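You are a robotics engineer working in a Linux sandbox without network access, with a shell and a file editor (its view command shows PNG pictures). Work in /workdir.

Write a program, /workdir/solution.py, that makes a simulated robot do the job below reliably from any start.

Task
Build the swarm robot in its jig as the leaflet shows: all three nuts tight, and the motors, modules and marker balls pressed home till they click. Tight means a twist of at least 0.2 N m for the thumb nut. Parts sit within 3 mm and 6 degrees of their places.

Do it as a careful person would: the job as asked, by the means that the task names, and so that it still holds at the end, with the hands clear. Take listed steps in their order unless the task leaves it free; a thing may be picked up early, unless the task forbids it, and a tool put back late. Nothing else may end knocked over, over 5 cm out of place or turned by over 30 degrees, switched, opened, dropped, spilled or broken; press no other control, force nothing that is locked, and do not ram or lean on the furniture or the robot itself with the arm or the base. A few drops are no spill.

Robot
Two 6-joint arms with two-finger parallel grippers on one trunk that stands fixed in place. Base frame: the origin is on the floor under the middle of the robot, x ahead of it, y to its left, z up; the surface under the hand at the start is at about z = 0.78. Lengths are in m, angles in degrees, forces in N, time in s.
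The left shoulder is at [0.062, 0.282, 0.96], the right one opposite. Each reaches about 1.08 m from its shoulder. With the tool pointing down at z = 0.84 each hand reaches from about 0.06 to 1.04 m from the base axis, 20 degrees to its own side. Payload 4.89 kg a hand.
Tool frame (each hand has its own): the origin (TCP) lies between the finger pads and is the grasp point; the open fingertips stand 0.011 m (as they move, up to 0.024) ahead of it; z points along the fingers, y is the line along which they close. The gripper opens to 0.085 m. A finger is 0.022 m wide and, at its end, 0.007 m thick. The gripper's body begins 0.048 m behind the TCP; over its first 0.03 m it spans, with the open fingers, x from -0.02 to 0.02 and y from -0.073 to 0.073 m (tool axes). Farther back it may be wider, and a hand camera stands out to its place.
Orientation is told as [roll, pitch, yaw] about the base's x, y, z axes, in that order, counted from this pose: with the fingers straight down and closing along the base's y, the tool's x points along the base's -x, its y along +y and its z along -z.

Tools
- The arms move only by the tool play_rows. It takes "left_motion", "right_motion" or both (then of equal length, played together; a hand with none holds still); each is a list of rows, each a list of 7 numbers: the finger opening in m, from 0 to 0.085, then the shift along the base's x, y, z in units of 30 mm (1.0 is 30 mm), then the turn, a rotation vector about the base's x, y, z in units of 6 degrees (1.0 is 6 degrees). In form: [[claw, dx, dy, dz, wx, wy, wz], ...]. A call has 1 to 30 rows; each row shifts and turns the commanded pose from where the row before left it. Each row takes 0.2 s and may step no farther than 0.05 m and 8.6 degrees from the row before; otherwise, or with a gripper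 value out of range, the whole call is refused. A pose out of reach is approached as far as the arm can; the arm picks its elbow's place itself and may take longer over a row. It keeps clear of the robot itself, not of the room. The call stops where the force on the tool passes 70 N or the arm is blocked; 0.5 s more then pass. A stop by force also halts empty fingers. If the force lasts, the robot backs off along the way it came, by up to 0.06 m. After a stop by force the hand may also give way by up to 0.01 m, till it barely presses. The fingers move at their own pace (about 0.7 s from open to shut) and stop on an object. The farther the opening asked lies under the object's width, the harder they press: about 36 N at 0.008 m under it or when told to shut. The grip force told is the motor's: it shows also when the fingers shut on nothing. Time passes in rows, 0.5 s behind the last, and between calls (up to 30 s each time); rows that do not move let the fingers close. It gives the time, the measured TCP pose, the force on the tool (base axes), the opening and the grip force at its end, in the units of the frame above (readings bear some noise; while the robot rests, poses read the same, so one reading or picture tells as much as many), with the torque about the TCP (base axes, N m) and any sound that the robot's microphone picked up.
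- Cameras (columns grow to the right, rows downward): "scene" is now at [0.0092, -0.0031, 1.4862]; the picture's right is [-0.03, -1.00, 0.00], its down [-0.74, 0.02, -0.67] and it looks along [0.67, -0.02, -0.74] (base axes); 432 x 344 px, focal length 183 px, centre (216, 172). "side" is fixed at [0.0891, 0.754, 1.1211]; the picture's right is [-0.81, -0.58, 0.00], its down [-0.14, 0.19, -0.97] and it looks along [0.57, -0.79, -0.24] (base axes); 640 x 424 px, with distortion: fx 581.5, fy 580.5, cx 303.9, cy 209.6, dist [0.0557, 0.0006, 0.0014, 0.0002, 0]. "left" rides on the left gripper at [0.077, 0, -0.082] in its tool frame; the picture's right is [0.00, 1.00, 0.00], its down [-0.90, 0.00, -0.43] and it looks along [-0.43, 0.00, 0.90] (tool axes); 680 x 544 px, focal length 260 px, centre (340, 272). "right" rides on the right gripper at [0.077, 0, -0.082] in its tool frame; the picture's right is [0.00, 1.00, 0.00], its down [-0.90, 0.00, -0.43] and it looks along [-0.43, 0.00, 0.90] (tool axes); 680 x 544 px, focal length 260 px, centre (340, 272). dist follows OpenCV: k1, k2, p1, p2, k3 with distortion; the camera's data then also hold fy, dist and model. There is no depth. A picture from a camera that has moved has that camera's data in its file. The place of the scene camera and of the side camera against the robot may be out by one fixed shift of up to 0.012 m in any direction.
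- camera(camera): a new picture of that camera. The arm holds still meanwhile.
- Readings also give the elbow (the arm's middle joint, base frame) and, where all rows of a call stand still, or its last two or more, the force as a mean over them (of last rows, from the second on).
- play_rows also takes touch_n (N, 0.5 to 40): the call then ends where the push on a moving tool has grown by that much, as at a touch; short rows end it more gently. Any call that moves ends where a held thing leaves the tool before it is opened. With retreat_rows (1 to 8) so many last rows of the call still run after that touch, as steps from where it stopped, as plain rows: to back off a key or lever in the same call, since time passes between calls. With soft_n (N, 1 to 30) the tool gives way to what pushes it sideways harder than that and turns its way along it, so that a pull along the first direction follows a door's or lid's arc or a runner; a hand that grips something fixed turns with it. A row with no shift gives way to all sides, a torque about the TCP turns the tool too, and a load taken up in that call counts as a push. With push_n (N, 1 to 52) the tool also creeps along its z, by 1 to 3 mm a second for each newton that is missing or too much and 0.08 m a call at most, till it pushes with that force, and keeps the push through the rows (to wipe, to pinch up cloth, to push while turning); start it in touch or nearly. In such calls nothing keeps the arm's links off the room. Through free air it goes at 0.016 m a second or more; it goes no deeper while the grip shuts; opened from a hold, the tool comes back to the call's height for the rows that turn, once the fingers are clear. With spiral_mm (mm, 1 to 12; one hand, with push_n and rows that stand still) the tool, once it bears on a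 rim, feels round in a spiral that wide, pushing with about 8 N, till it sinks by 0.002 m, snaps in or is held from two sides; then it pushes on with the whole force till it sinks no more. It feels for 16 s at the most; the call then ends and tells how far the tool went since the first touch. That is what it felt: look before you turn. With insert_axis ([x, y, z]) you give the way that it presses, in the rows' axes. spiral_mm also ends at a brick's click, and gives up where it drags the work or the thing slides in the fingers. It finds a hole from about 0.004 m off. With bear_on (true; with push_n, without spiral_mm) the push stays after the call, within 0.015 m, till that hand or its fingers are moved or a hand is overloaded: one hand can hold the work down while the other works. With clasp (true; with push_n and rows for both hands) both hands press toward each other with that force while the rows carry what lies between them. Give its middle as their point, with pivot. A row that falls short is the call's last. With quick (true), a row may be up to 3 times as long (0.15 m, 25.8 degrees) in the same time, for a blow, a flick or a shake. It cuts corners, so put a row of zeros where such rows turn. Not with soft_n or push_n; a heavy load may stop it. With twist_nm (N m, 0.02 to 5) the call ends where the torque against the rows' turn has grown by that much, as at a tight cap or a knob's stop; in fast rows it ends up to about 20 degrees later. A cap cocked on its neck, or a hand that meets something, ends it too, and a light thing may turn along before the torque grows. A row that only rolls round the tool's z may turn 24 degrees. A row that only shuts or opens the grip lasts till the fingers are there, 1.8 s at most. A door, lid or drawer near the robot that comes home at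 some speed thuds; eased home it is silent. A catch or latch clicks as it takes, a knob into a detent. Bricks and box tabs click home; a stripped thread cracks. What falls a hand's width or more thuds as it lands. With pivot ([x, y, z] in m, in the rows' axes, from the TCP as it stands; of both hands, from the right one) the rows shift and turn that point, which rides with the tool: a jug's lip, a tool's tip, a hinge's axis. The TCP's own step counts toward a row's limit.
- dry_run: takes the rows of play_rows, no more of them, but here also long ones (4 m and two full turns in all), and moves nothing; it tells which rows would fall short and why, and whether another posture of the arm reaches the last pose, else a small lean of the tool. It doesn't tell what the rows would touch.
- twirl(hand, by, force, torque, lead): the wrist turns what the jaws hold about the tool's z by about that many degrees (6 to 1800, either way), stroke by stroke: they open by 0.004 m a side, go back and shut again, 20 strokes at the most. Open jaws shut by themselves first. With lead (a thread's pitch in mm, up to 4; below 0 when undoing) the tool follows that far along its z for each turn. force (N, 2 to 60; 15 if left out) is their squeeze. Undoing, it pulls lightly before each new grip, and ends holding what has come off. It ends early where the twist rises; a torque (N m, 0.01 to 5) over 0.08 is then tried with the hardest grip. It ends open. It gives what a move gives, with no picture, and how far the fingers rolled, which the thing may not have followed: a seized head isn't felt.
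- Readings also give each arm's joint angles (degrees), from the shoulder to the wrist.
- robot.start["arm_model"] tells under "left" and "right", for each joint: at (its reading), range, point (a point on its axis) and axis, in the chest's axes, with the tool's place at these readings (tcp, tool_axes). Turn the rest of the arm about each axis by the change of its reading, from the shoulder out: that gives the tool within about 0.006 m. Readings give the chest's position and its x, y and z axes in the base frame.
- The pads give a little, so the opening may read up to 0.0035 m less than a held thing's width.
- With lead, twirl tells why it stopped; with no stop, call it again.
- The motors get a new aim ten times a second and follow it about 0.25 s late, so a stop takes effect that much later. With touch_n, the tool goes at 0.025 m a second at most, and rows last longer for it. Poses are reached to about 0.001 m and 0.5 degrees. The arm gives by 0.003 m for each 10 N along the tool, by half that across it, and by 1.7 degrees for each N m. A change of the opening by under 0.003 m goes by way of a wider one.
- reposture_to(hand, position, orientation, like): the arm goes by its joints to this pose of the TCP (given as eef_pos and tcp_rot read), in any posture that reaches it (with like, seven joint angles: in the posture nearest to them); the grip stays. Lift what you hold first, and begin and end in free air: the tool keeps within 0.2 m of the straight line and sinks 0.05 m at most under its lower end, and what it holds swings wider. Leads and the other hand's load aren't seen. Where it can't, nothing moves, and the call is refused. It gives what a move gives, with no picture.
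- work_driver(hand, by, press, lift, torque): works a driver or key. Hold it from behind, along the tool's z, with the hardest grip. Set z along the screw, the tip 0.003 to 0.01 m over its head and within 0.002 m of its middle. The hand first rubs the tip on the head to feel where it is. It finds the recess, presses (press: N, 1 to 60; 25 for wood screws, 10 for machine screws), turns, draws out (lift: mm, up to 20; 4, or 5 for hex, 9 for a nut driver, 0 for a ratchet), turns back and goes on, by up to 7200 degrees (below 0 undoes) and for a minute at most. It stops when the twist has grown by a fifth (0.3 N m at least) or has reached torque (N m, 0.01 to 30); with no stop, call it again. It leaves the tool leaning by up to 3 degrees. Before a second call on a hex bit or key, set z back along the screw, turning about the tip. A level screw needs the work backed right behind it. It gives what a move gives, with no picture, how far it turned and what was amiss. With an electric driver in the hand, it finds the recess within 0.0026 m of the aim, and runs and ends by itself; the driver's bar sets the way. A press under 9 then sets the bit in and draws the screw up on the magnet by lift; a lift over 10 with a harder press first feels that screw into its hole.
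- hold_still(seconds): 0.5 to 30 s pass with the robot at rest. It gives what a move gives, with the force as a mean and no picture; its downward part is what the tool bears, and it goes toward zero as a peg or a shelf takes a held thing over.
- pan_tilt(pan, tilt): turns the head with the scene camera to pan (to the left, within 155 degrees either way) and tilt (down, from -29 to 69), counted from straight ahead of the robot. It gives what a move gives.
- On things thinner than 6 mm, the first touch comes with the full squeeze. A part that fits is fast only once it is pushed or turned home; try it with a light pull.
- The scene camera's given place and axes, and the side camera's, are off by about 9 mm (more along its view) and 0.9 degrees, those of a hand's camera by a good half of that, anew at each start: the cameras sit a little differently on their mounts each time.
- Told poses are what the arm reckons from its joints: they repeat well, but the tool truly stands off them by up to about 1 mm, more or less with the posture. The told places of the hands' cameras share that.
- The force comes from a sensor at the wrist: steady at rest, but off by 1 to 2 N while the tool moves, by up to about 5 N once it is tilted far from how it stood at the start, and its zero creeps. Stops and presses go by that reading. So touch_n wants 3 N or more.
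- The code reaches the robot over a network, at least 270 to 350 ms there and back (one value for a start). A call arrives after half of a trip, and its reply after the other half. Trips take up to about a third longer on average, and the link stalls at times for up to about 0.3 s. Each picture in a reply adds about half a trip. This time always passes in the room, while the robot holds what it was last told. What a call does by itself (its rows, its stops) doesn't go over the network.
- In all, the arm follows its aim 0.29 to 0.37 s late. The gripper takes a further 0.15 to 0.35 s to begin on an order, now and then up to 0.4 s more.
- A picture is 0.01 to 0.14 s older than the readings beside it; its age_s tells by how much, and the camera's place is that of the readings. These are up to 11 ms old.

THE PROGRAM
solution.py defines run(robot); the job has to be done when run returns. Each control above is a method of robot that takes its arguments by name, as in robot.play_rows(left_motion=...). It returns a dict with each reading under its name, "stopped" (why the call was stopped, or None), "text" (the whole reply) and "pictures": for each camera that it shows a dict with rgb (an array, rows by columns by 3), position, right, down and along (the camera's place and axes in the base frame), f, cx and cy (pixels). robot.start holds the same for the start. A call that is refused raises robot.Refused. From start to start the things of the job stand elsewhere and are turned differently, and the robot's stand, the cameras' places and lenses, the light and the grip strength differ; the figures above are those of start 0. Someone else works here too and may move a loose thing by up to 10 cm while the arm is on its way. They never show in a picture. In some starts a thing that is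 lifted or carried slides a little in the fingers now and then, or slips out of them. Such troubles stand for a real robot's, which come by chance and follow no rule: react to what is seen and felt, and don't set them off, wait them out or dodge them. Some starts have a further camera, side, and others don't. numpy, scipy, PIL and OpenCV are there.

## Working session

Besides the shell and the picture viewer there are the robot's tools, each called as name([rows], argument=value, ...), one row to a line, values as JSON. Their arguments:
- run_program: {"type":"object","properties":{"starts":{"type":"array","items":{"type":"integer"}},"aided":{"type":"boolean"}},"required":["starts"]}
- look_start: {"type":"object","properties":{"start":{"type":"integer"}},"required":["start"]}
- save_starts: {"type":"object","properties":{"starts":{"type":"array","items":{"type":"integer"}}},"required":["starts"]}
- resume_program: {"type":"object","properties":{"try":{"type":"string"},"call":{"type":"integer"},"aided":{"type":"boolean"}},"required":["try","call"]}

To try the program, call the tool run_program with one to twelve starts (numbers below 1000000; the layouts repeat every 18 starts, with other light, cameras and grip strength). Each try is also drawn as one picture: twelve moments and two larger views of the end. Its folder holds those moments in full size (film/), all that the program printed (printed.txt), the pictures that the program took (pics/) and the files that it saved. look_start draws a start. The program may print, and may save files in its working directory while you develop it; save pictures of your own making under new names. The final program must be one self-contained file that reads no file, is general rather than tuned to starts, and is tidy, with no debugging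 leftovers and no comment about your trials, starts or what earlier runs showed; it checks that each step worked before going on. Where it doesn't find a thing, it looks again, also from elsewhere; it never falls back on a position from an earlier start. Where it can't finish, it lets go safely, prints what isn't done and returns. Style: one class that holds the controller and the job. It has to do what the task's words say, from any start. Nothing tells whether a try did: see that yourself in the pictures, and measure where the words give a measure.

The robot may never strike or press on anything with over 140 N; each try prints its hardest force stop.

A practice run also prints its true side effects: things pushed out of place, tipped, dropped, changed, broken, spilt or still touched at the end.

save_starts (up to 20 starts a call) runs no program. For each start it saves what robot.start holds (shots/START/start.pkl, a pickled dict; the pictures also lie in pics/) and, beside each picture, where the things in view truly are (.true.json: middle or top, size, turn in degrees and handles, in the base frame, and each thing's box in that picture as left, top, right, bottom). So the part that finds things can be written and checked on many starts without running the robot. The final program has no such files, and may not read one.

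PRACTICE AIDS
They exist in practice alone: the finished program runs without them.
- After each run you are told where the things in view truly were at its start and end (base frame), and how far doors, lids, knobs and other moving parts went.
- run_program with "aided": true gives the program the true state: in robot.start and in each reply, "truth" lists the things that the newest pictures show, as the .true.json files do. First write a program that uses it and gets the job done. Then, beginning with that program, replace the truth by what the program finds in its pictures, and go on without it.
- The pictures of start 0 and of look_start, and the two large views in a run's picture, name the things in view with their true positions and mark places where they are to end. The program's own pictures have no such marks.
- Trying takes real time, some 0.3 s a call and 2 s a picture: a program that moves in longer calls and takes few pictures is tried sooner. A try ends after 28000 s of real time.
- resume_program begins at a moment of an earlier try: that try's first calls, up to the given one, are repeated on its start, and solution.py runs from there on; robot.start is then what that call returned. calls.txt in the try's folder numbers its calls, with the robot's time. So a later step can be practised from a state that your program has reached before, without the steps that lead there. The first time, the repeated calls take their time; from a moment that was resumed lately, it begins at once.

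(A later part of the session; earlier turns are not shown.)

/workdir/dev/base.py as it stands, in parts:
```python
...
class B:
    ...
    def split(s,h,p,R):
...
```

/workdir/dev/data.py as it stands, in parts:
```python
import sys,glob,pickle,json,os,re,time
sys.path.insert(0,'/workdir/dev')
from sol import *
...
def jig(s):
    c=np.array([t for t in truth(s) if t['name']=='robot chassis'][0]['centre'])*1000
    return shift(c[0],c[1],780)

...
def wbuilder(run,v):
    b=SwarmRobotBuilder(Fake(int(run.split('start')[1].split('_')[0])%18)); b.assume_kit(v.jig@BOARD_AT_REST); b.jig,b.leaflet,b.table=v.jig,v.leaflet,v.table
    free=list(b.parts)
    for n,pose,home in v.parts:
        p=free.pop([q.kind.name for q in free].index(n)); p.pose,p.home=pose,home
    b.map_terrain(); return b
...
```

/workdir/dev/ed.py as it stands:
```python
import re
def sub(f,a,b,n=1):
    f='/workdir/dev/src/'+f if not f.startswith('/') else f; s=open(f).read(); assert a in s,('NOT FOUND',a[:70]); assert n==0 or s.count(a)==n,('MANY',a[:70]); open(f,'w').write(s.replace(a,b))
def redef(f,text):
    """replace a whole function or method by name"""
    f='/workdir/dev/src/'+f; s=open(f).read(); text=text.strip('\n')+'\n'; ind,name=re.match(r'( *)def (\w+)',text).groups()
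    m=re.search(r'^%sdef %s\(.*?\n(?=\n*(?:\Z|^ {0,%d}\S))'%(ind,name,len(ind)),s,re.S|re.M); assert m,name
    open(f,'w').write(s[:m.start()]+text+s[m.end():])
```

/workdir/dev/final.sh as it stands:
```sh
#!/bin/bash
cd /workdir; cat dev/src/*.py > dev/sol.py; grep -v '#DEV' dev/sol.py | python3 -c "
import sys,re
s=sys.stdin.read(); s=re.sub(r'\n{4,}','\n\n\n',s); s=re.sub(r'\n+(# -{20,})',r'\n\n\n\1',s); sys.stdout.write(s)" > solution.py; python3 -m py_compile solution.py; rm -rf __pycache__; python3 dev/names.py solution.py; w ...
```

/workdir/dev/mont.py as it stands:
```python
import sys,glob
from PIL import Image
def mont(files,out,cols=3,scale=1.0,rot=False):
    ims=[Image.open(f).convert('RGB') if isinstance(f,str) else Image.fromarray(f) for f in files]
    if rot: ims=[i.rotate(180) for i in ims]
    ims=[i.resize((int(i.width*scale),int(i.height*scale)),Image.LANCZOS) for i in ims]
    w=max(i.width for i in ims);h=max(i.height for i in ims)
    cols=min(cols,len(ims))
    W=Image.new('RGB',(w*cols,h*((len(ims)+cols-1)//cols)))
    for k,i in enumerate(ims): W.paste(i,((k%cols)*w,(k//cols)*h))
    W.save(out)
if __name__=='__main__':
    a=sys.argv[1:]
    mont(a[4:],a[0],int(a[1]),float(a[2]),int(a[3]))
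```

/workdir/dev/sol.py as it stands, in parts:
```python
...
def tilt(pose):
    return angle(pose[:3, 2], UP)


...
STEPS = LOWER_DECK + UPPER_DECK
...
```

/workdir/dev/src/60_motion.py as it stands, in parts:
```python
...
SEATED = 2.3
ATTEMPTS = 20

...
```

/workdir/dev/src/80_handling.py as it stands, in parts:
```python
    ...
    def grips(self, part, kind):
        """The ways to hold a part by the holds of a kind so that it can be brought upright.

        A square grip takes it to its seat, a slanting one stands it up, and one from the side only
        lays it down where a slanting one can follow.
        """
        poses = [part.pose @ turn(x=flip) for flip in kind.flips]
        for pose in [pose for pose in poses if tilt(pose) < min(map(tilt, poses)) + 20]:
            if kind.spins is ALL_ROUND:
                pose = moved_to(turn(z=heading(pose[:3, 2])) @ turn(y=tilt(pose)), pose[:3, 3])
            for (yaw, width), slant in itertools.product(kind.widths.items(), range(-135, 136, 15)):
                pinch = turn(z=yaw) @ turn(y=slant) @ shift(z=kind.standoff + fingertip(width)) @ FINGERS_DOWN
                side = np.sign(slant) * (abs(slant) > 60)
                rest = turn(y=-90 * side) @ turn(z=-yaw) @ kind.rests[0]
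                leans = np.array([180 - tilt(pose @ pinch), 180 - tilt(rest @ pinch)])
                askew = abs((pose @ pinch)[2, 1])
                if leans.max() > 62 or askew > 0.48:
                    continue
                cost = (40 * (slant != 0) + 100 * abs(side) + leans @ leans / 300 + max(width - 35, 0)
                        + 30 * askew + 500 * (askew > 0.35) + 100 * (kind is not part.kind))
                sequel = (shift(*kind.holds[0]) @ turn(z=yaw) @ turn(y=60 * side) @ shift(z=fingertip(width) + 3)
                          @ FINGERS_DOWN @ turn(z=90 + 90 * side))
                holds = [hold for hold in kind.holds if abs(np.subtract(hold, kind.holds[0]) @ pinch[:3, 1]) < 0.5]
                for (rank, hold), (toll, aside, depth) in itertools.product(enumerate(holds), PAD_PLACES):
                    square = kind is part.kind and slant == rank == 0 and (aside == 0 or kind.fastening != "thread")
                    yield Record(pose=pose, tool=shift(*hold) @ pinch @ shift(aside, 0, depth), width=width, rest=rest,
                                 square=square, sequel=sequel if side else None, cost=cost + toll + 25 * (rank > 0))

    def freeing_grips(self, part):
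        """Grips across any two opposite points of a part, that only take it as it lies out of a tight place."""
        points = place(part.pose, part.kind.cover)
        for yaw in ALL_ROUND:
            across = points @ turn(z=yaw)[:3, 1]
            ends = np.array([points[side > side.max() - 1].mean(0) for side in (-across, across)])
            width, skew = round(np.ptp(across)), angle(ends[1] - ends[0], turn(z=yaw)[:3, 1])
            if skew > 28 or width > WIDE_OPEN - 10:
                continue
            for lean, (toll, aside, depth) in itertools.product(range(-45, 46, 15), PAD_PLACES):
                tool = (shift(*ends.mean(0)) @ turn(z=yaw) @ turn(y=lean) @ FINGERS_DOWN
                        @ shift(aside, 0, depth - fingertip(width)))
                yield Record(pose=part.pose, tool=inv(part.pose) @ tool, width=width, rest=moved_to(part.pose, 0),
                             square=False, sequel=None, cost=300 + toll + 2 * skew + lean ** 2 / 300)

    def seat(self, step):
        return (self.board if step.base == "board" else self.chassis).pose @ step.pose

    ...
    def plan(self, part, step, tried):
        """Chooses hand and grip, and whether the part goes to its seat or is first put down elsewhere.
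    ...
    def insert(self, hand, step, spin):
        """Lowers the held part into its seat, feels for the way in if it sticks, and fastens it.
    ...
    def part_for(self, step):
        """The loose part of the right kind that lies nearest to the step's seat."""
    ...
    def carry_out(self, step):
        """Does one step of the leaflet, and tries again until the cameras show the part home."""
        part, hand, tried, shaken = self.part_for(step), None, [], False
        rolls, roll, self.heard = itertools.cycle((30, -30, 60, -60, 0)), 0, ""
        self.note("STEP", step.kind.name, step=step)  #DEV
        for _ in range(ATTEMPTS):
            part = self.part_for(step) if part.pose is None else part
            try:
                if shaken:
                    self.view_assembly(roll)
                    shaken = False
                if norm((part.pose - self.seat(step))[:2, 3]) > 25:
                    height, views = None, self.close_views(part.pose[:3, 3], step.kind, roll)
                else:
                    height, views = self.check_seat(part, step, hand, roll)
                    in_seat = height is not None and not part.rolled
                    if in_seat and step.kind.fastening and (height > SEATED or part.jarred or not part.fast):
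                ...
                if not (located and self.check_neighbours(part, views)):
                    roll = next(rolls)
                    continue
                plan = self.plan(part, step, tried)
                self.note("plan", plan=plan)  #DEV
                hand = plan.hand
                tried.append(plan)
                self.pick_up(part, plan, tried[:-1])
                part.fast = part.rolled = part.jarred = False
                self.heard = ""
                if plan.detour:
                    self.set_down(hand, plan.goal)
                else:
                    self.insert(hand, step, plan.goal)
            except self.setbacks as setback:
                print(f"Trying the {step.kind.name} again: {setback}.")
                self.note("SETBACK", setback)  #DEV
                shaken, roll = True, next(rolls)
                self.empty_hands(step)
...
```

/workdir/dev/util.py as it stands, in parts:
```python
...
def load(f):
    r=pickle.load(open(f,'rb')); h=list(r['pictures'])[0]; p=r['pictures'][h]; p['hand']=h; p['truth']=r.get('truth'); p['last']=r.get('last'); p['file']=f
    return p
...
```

```bash
cd /workdir && for r in 038_start1035 042_start1035 035_start1026 036_start1026; do echo $r; cut -c1-170 runs/$r/printed.txt | head -14; done; grep -n "PAD_PLACES =" -A3 dev/src/*.py; grep -n "def fingertip" -A6 dev/src/*.py; sed -n '143,156p' runs/050_start1035/moves.txt | cut -c1-200; grep -E "^(15[5-9]|16[0-6]) " runs/050_start23/moves.txt | cut -c1-200;
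```

```text
038_start1035
start 280.8 [608.3, -62.1, 850.6] [-0.4, 0.0, -89.6] F [0.2, -0.5, 0.2] w 0.0201 None 
lower 282.5 [608.4, -62.0, 846.2] [-0.4, 0.1, -89.6] F [0.1, 0.6, 1.1] w 0.0201 None ): the force on the tool changed by as much as was asked; the 
push 284.4 [608.7, -63.0, 840.5] [-0.2, 0.8, -89.6] F [-4.3, -5.1, 19.2] w 0.0201 None 
spiral 293.6 [608.7, -64.6, 838.2] [0.1, -4.0, -89.9] F [-1.0, -0.9, 2.9] w 0.0201 None ): it sank and bears again, or is held from two sides; the com
open 296.0 [608.8, -64.7, 837.2] [0.1, -4.0, -89.9] F [-0.2, -0.3, 0.6] w 0.0299 None 
up 297.8 [609.7, -64.8, 861.5] [0.1, -4.0, -89.9] F [-0.9, -0.3, 1.0] w 0.0299 None 
up 299.5 [609.4, -64.8, 885.3] [0.1, -4.0, -89.9] F [-0.6, -0.1, 0.4] w 0.0299 None 
wide 301.8 [609.4, -64.8, 885.3] [0.1, -4.0, -89.9] F [-1.0, -0.2, 0.7] w 0.0852 None 
side 304.3 [488.8, -149.1, 915.3] [0.2, -3.9, -89.9] F [-0.5, -0.1, 1.5] w 0.0852 None 
042_start1035
lower 282.5 [608.4, -62.0, 846.2] [-0.4, 0.1, -89.6] F [0.1, 0.6, 1.1] w 0.0201 None ): the force on the tool changed
push 284.4 [608.7, -63.0, 840.5] [-0.2, 0.8, -89.6] F [-4.3, -5.1, 19.2] w 0.0201 None 
spiral 293.6 [608.7, -64.6, 838.2] [0.1, -4.0, -89.9] F [-1.0, -0.9, 2.9] w 0.0201 None ): it sank and bears again, or i
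open 295.5 [609.7, -64.7, 837.1] [0.1, -4.0, -89.9] F [0.0, -0.4, 0.7] w 0.0299 None 
up 297.5 [609.6, -64.8, 864.6] [0.2, 0.0, -89.8] F [-0.8, -0.7, 0.5] w 0.0299 None 
shut 299.6 [609.6, -64.8, 864.6] [0.2, 0.0, -89.8] F [-0.5, -0.6, 0.3] w 0.0 None 
touch 302.3 [609.7, -65.0, 850.6] [0.2, 0.0, -89.8] F [-0.1, 0.2, 0.6] w 0.0 snap ): the force on the tool changed
press 304.4 [609.8, -64.8, 849.9] [0.4, 0.0, -89.8] F [-9.0, -5.2, 38.8] w 0.0 None 
035_start1026
start [657.8, 23.3, 851.4] [0.1, -0.1, 90.3] F [-0.5, 0.4, -1.5] T [-0.05, -0.06, 0.0] w 0.0198 28.8 None 
lower [657.8, 23.2, 846.3] [0.1, -0.1, 90.3] F [-0.1, 0.9, 0.5] T [-0.09, -0.01, 0.02] w 0.0198 29.0 None es on the row's line, as far along as the tool got
push [658.4, 23.7, 842.8] [-0.1, 0.1, 90.2] F [-5.7, 3.4, 25.1] T [0.01, 0.16, -0.03] w 0.0198 28.4 None 
open [658.6, 23.6, 843.0] [-0.2, 0.1, 90.2] F [-0.9, -0.4, -0.3] T [0.07, -0.13, 0.0] w 0.0301 0.0 None 
up [657.7, 23.4, 854.6] [-0.2, -0.4, 90.2] F [-0.6, -0.1, -0.3] T [0.04, -0.06, -0.02] w 0.0301 0.0 None 
up [657.3, 23.7, 878.0] [-0.2, -0.4, 90.2] F [0.3, 0.0, -0.2] T [0.0, 0.05, -0.02] w 0.0301 0.0 None 
wide [657.4, 23.7, 878.5] [-0.2, -0.4, 90.2] F [0.2, 0.5, -0.1] T [-0.07, 0.02, -0.02] w 0.0851 0.0 None 
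side [537.8, 107.6, 908.4] [-0.1, -0.2, 90.3] F [-0.1, 0.1, 0.5] T [0.01, 0.01, -0.01] w 0.0851 0.0 None 
back [657.9, 23.2, 878.3] [0.1, -0.2, 90.3] F [-0.2, -0.2, 0.3] T [0.02, -0.02, 0.02] w 0.0 28.4 None 
touch [658.3, 23.4, 854.0] [0.1, -0.2, 90.3] F [0.0, 0.3, 0.7] T [-0.07, 0.02, 0.0] w 0.0 24.9 None es on the row's line, as far along as the tool got
press [658.6, 23.3, 853.2] [-0.2, 0.5, 90.3] F [-9.3, 6.1, 38.7] T [-0.3, 0.2, 0.05] w 0.0 24.4 None 
036_start1026
lower 233.9 [657.8, 23.2, 846.3] [0.1, -0.1, 90.3] F [-0.1, 0.9, 0.5] w 0.0198 None stopped in row 5 (left hand): the force on the tool changed by as much as was asked; t
push 235.8 [658.7, 23.7, 842.6] [-0.1, 0.1, 90.2] F [-5.4, 3.6, 25.0] w 0.0198 None 
spiral 248.6 [656.4, 26.9, 840.9] [-0.9, -0.2, 91.6] F [0.4, 0.1, 2.5] w 0.0198 snap stopped in row 5 (left hand): it sank and bears again, or is held from two sides; the
open 250.6 [656.4, 26.9, 840.9] [-0.9, -0.2, 91.6] F [-0.9, 0.2, -0.4] w 0.0301 None 
up 252.4 [657.3, 26.8, 864.4] [-0.9, -0.2, 91.6] F [0.0, -0.1, -0.5] w 0.0301 None 
up 254.2 [656.7, 27.0, 888.2] [-0.9, -0.2, 91.6] F [0.2, 0.3, -0.3] w 0.0301 None 
dev/src/30_arm.py:10:PAD_PLACES = [(aside ** 2 / 4 + 2 * (6 - depth) ** 2, aside, depth)
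dev/src/30_arm.py-11-              for aside in (0, -3, 3, -6, 6, -8.5, 8.5) for depth in (6, 4.5, 3, 1.5)]
dev/src/30_arm.py-12-
dev/src/30_arm.py-13-
dev/src/30_arm.py:18:def fingertip(opening):
dev/src/30_arm.py-19-    """How far the fingertips stand ahead of the TCP at this opening."""
dev/src/30_arm.py-20-    return np.interp(opening, (20, 35, 50, 65, 75, 85), (24.2, 23.1, 21.1, 18.0, 15.0, 11.2))
dev/src/30_arm.py-21-
dev/src/30_arm.py-22-
dev/src/30_arm.py-23-def gripper_boxes(opening):
dev/src/30_arm.py-24-    """Boxes (low corner, high corner) in the tool frame round the fingers, and round the rest of the gripper."""
156 325.4 play_rows {'left_motion': 2} [0.6834, 0.1552, 0.8653] [0.0, -42.7, 0.2] F [0.7, -2.7, -1.2] Tz 0.24 g 0.0265 0.1 
157 327.8 play_rows {'left_motion': 7, 'touch_n': 4} [0.6835, 0.1549, 0.8451] [-0.1, -42.7, 0.2] F [0.9, -3.0, -0.7] Tz 0.26 g 0.0265 0.1 
158 329.7 play_rows {'left_motion': 3} [0.6834, 0.1549, 0.8451] [-0.1, -42.7, 0.2] F [1.2, -3.1, -0.6] Tz 0.27 g 0.01 41.5 
159 331.3 play_rows {'left_motion': 3} [0.6833, 0.1553, 0.857] [0.0, -42.7, 0.2] F [0.4, -2.9, -2.1] Tz 0.23 g 0.01 42.0 
160 332.7 play_rows {'left_motion': 2} [0.6834, 0.1555, 0.8903] [0.0, -42.6, 0.2] F [0.8, -2.4, -1.8] Tz 0.17 g 0.01 41.7 
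161 339.0 play_rows {'left_motion': 27} [0.668, 0.2462, 0.888] [17.0, 43.8, 71.6] F [-2.0, 5.3, -3.0] Tz 0.52 g 0.01 41.8 
162 342.0 play_rows {'left_motion': 10, 'touch_n': 7} [0.668, 0.2459, 0.8473] [17.0, 43.8, 71.6] F [-1.9, 5.1, -3.1] Tz 0.51 g 0.01 42.1 
163 345.1 play_rows {'left_motion': 14, 'touch_n': 4} [0.6681, 0.2458, 0.8373] [16.9, 43.8, 71.5] F [-2.3, 6.4, -2.0] Tz 0.63 g 0.01 41.6 {'stopped': "stopped in row 12 (left hand): the force on the t
164 347.1 play_rows {'left_motion': 3} [0.668, 0.2458, 0.8373] [16.9, 43.8, 71.5] F [-2.2, 6.0, -3.0] Tz 0.58 g 0.0259 0.1 
165 348.8 play_rows {'left_motion': 4} [0.668, 0.2459, 0.8612] [16.9, 43.8, 71.5] F [-2.1, 5.9, -3.4] Tz 0.56 g 0.0259 0.2 
166 350.0 play_rows {'left_motion': 1} [0.6678, 0.2459, 0.875] [16.9, 43.8, 71.5] F [-2.1, 6.3, -3.1] Tz 0.58 g 0.0259 0.0 
```

```bash
cd /workdir && cat dev/t24.py; sed -n 1,200p dev/data.py | grep -n "def " 
```

```text
from data import *
import collections
rng=np.random.default_rng(int(sys.argv[1])); C=collections.defaultdict(lambda:[0,0,0]); bad=[]
RESTS={'motor':[turn(y=-12),turn(y=-12),turn(y=90)],'battery':[UPRIGHT,UPRIGHT,turn(x=90),turn(x=180)],'spacer':[UPRIGHT,turn(y=90),turn(y=90)],'nut':[UPRIGHT,turn(x=180),turn(y=35),turn(y=90)],'module':[turn(x=90),turn(x=90),turn(y=90),UPRIGHT,turn(x=180)],'ball':[turn(y=80),turn(y=80),UPRIGHT]}
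t0=time.time(); tm=0
runs=sorted(os.path.basename(d) for d in glob.glob('/workdir/runs/012_*'))[int(sys.argv[1])%2::2]
for run in runs:
    for f in sorted(glob.glob(f'/workdir/runs/{run}/state_*.pkl')):
        st=Record(**pickle.load(open(f,'rb'))); step=STEPS[st.step]; kn=step.kind.name.split()[-1]
        if kn=='board': continue
        b=wbuilder(run,st); part=b.part_for(step); p0=part.pose; b.map_terrain(without=part); n=0
        while n<4:
            xy=p0[:2,3]+(b.seat(step)-p0)[:2,3]*rng.uniform(.1,1)+rng.normal(0,15,2); i=rng.integers(len(RESTS[kn]))
            pose=shift(*xy,0)@turn(z=rng.uniform(0,360))@RESTS[kn][i]; c=place(pose,step.kind.cover)
            z=(b.ground(c)-c[:,2]).max()
            if z+c[:,2].min()>b.ground(pose[:3,3],-3)+0.5: continue
            n+=1; part.pose=shift(z=z)@pose; key=(kn,round(tilt(pose)),i if kn=='module' and i==2 else 0); C[key][0]+=1; t1=time.time()
            try: C[key][2]+=b.plan(part,step,[]).grip.cost>=200
            except RuntimeError: C[key][1]+=1; bad.append((run,f,part.pose)); print(key,place(inv(b.jig),part.pose[:3,3]).round())
            tm=max(tm,time.time()-t1)
for k in sorted(C): print(k,C[k])
print(time.time()-t0,tm); pickle.dump(bad,open(f'/tmp/bad{sys.argv[1]}.pkl','wb'))
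6:def rundir(s): return sorted(d for d in glob.glob(f'/workdir/runs/*_start{s}') if os.path.exists(d+'/mount.pkl') and glob.glob(d+'/v_*close*'))[-1]
7:def views(s,tag):
14:def truth(s):
19:def jig(s):
24:def gain(d,h): return white_balance(cv2.imread(f'{d}/pics/000_{h}.png')[...,::-1])
25:def tile(v,c,r,size,things=(),txt=None,sp=None):
34:def seeing(V,c,n=4,m=20):
39:def err(name,pose,T):
45:def builder(s):
49:def wview(f):
51:def wviews(run,a,b):
53:def wbuilder(run,v):
59:def tr(v,name): return [np.array(t['centre'])*1000 for t in v.truth if t['name']==name]
60:def pview(run,n):
62:def cview(run,call):
66:def mounts(run):
80:def mview(run,n):
```

```bash
cd /workdir && python3 - <<'E'
import sys; sys.path.insert(0,'/workdir/dev')
from ed import *
sub('80_handling.py','''                                 square=square, sequel=sequel if side else None, cost=cost + toll + 25 * (rank > 0))''','''                                 square=square, freeing=False, sequel=sequel if side else None,
                                 cost=cost + toll + 25 * (rank > 0))''')
sub('80_handling.py','''square=False, sequel=None, cost=300''','''square=False, freeing=True, sequel=None, cost=300''')
sub('80_handling.py','''                part.fast = part.rolled = part.jarred = False
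                self.heard = ""
''','''                part.fast = part.jarred = False
                part.rolled, self.heard = part.rolled and plan.grip.freeing, ""
''')
E
dev/final.sh; cat > dev/t44.py <<'E'
from data import *
seen=set()
for d in sorted(glob.glob('/workdir/runs/0[125][0-9]_*')):
    run=os.path.basename(d); L=int(run.split('start')[1])%18; fs=sorted(glob.glob(d+'/state_*.pkl'))
    if L in seen or len(fs)<2 or run<'012': continue
    seen.add(L); out=[]
    for f in fs[:2]:
        st=Record(**pickle.load(open(f,'rb'))); step=STEPS[st.step]
        b=wbuilder(run,st); part=b.part_for(step); part.pose=b.seat(step); part.rolled=True
        try: p=b.plan(part,step,[]); out.append(f'{p.hand} {p.cost:.0f} lean {180-tilt(p.tool):.0f} free {p.grip.freeing}')
        except RuntimeError as e: out.append(str(e))
    print(L,b.jig[:2,3].round(),out)
E
cd dev && python3 t44.py
```

```text
long: []
1609 solution.py
0 [680. -21.] ['left 202 lean 45 free False', 'right 216 lean 45 free False']
1 [731. -70.] ['left 204 lean 45 free False', 'left 354 lean 15 free True']
11 [529. -20.] ['left 211 lean 45 free False', 'left 220 lean 30 free False']
14 [679.  80.] ['left 205 lean 30 free False', 'left 214 lean 30 free False']
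15 [680. 130.] ['left 203 lean 45 free False', 'right 232 lean 30 free False']
2 [679.  80.] ['left 202 lean 45 free False', 'left 213 lean 30 free False']
4 [680. -21.] ['left 202 lean 45 free False', 'right 216 lean 45 free False']
5 [730.  80.] ['left 202 lean 45 free False', 'left 352 lean 0 free True']
7 [630.  30.] ['left 202 lean 45 free False', 'left 212 lean 30 free False']
8 [680. 130.] ['left 202 lean 45 free False', 'left 224 lean 45 free False']
16 [579. -71.] ['left 202 lean 45 free False', 'right 211 lean 45 free False']
6 [629.  29.] ['left 210 lean 45 free False', 'left 223 lean 30 free False']
3 [630. -70.] ['left 203 lean 45 free False', 'right 212 lean 45 free False']
9 [629. -20.] ['left 205 lean 30 free False', 'right 214 lean 45 free False']
10 [580.  30.] ['left 206 lean 45 free False', 'left 215 lean 30 free False']
17 [729.  30.] ['left 204 lean 45 free False', 'left 354 lean 0 free True']
12 [630. -20.] ['left 204 lean 45 free False', 'right 214 lean 45 free False']
```

```bash
cd /workdir && sed -i 's/^ATTEMPTS = 20/ATTEMPTS = 24/' dev/src/60_motion.py && dev/final.sh && cp solution.py dev/good/sol_051.py && diff dev/good/sol_037.py solution.py
```

```text
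long: []
1609 solution.py
689c689
< ATTEMPTS = 20
---
> ATTEMPTS = 24
702a703,707
>         self.parts = [Record(kind=step.kind, pose=None, home=None, fast=False, rolled=False, jarred=False)
>                       for step in STEPS]
>         self.board = next(part for part in self.parts if part.kind.solids is BOARD)
>         self.chassis = Record(kind=Record(name="chassis", solids=CHASSIS, fastening=None), pose=None, home=True)
>         self.parts.insert(0, self.chassis)
719,722d723
<         self.parts = [Record(kind=step.kind, pose=None, home=None, fast=False, rolled=False) for step in STEPS]
<         self.board = next(part for part in self.parts if part.kind.solids is BOARD)
<         self.chassis = Record(kind=Record(name="chassis", solids=CHASSIS), pose=None, home=True)
<         self.parts.insert(0, self.chassis)
735c736,740
<         self.heard += str(reply.get("heard") or "")
---
>         sounds = str(reply.get("heard") or "")
>         self.heard += sounds
>         if "pop" in sounds:
>             for part in self.parts:
>                 part.jarred = part.kind.fastening == "click"
1257c1262,1263
<                                  square=square, sequel=sequel if side else None, cost=cost + toll + 25 * (rank > 0))
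---
>                                  square=square, freeing=False, sequel=sequel if side else None,
>                                  cost=cost + toll + 25 * (rank > 0))
1272c1278
<                              square=False, sequel=None, cost=300 + toll + 2 * skew + lean ** 2 / 300)
---
>                              square=False, freeing=True, sequel=None, cost=300 + toll + 2 * skew + lean ** 2 / 300)
1402c1408,1411
<         """Lowers the held part into its seat, feels for the way in if it sticks, and fastens it."""
---
>         """Lowers the held part into its seat, feels for the way in if it sticks, and fastens it.
> 
>         A part that seems to sink below its seat has slid up between the fingers.
>         """
1410,1421c1419,1426
<         self.heard = ""
<         try:
<             self.line_up(hand, step, spin)
<             self.lower(hand, height() + 3, 2.0)
<             if "snap" not in self.heard:
<                 self.stay(hand, 5, push_n=26 if clicks else 5)
<             if (clicks or height() > entered) and "snap" not in self.heard:
<                 self.stay(hand, 5, push_n=30 if clicks else 10, spiral_mm=4)
<         finally:
<             part.fast = clicks and "snap" in self.heard
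<         part.rolled = clicks and not part.fast and kind.flips is QUARTERS and height() < entered
<         if part.rolled or height() > entered and not part.fast:
---
>         self.line_up(hand, step, spin)
>         self.lower(hand, height() + 3, 2.0)
>         if "snap" not in self.heard:
>             self.stay(hand, 5, push_n=26 if clicks else 5)
>         if "snap" not in self.heard and height() > (-SEATED if clicks else entered):
>             self.stay(hand, 5, push_n=15 if clicks else 10, spiral_mm=4)
>         part.fast = clicks and "snap" in self.heard
>         if height() > entered and not part.fast:
1423c1428
<             raise RuntimeError("it does not click this side up" if part.rolled else "it does not go in")
---
>             raise RuntimeError("it does not go in")
1425a1431,1432
>         else:
>             part.pose = shift(z=max(0, -height())) @ part.pose
1442c1449,1452
<         """Fastens a part that sits in its seat but has not clicked or is not tight. Tells which hand did it."""
---
>         """Fastens a part that sits in its seat but has not clicked or is not tight. Tells which hand did it.
> 
>         A motor looks the same with any side up but clicks with only one; if it doesn't now, it has to be rolled over.
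>         """
1455d1464
<         self.heard = ""
1461c1470
<             part.fast = part.fast or "snap" in self.heard
---
>             part.fast, part.jarred = part.fast or "snap" in self.heard, False
1505c1514
<         """The steps that have been done and whose parts lie open to view, and yet are not seen in their seats."""
---
>         """The finished steps whose parts lie open to view, and are not seen in their seats or may have popped out."""
1510c1519
<                 if height is None or height > SEATED:
---
>                 if height is None or height > SEATED or part.jarred:
1527c1536
<         rolls, roll = itertools.cycle((30, -30, 60, -60, 0)), 0
---
>         rolls, roll, self.heard = itertools.cycle((30, -30, 60, -60, 0)), 0, ""
1535c1544
<                     views = self.close_views(part.pose[:3, 3], step.kind, roll)
---
>                     height, views = None, self.close_views(part.pose[:3, 3], step.kind, roll)
1539c1548
<                     if in_seat and step.kind.fastening and (height > SEATED or not part.fast):
---
>                     if in_seat and step.kind.fastening and (height > SEATED or part.jarred or not part.fast):
1545c1554,1555
<                 if not (self.locate(part, views) and self.check_neighbours(part, views)):
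---
>                 located = part.rolled and height is not None or self.locate(part, views)
>                 if not (located and self.check_neighbours(part, views)):
1552c1562,1563
<                 part.fast = part.rolled = False
---
>                 part.fast = part.jarred = False
>                 part.rolled, self.heard = part.rolled and plan.grip.freeing, ""
```

```bash
cd /workdir && python3 - <<'E'
import sys; sys.path.insert(0,'/workdir/dev')
from ed import *
sub('80_handling.py','''            part = self.part_for(step) if part.pose is None else part
''','''            part = self.part_for(step) if part.pose is None else part
            part.fast = part.fast or step.kind.fastening == "click" and "snap" in self.heard
''')
E
dev/final.sh && cp solution.py dev/good/sol_051.py
```

```text
long: []
1610 solution.py
```

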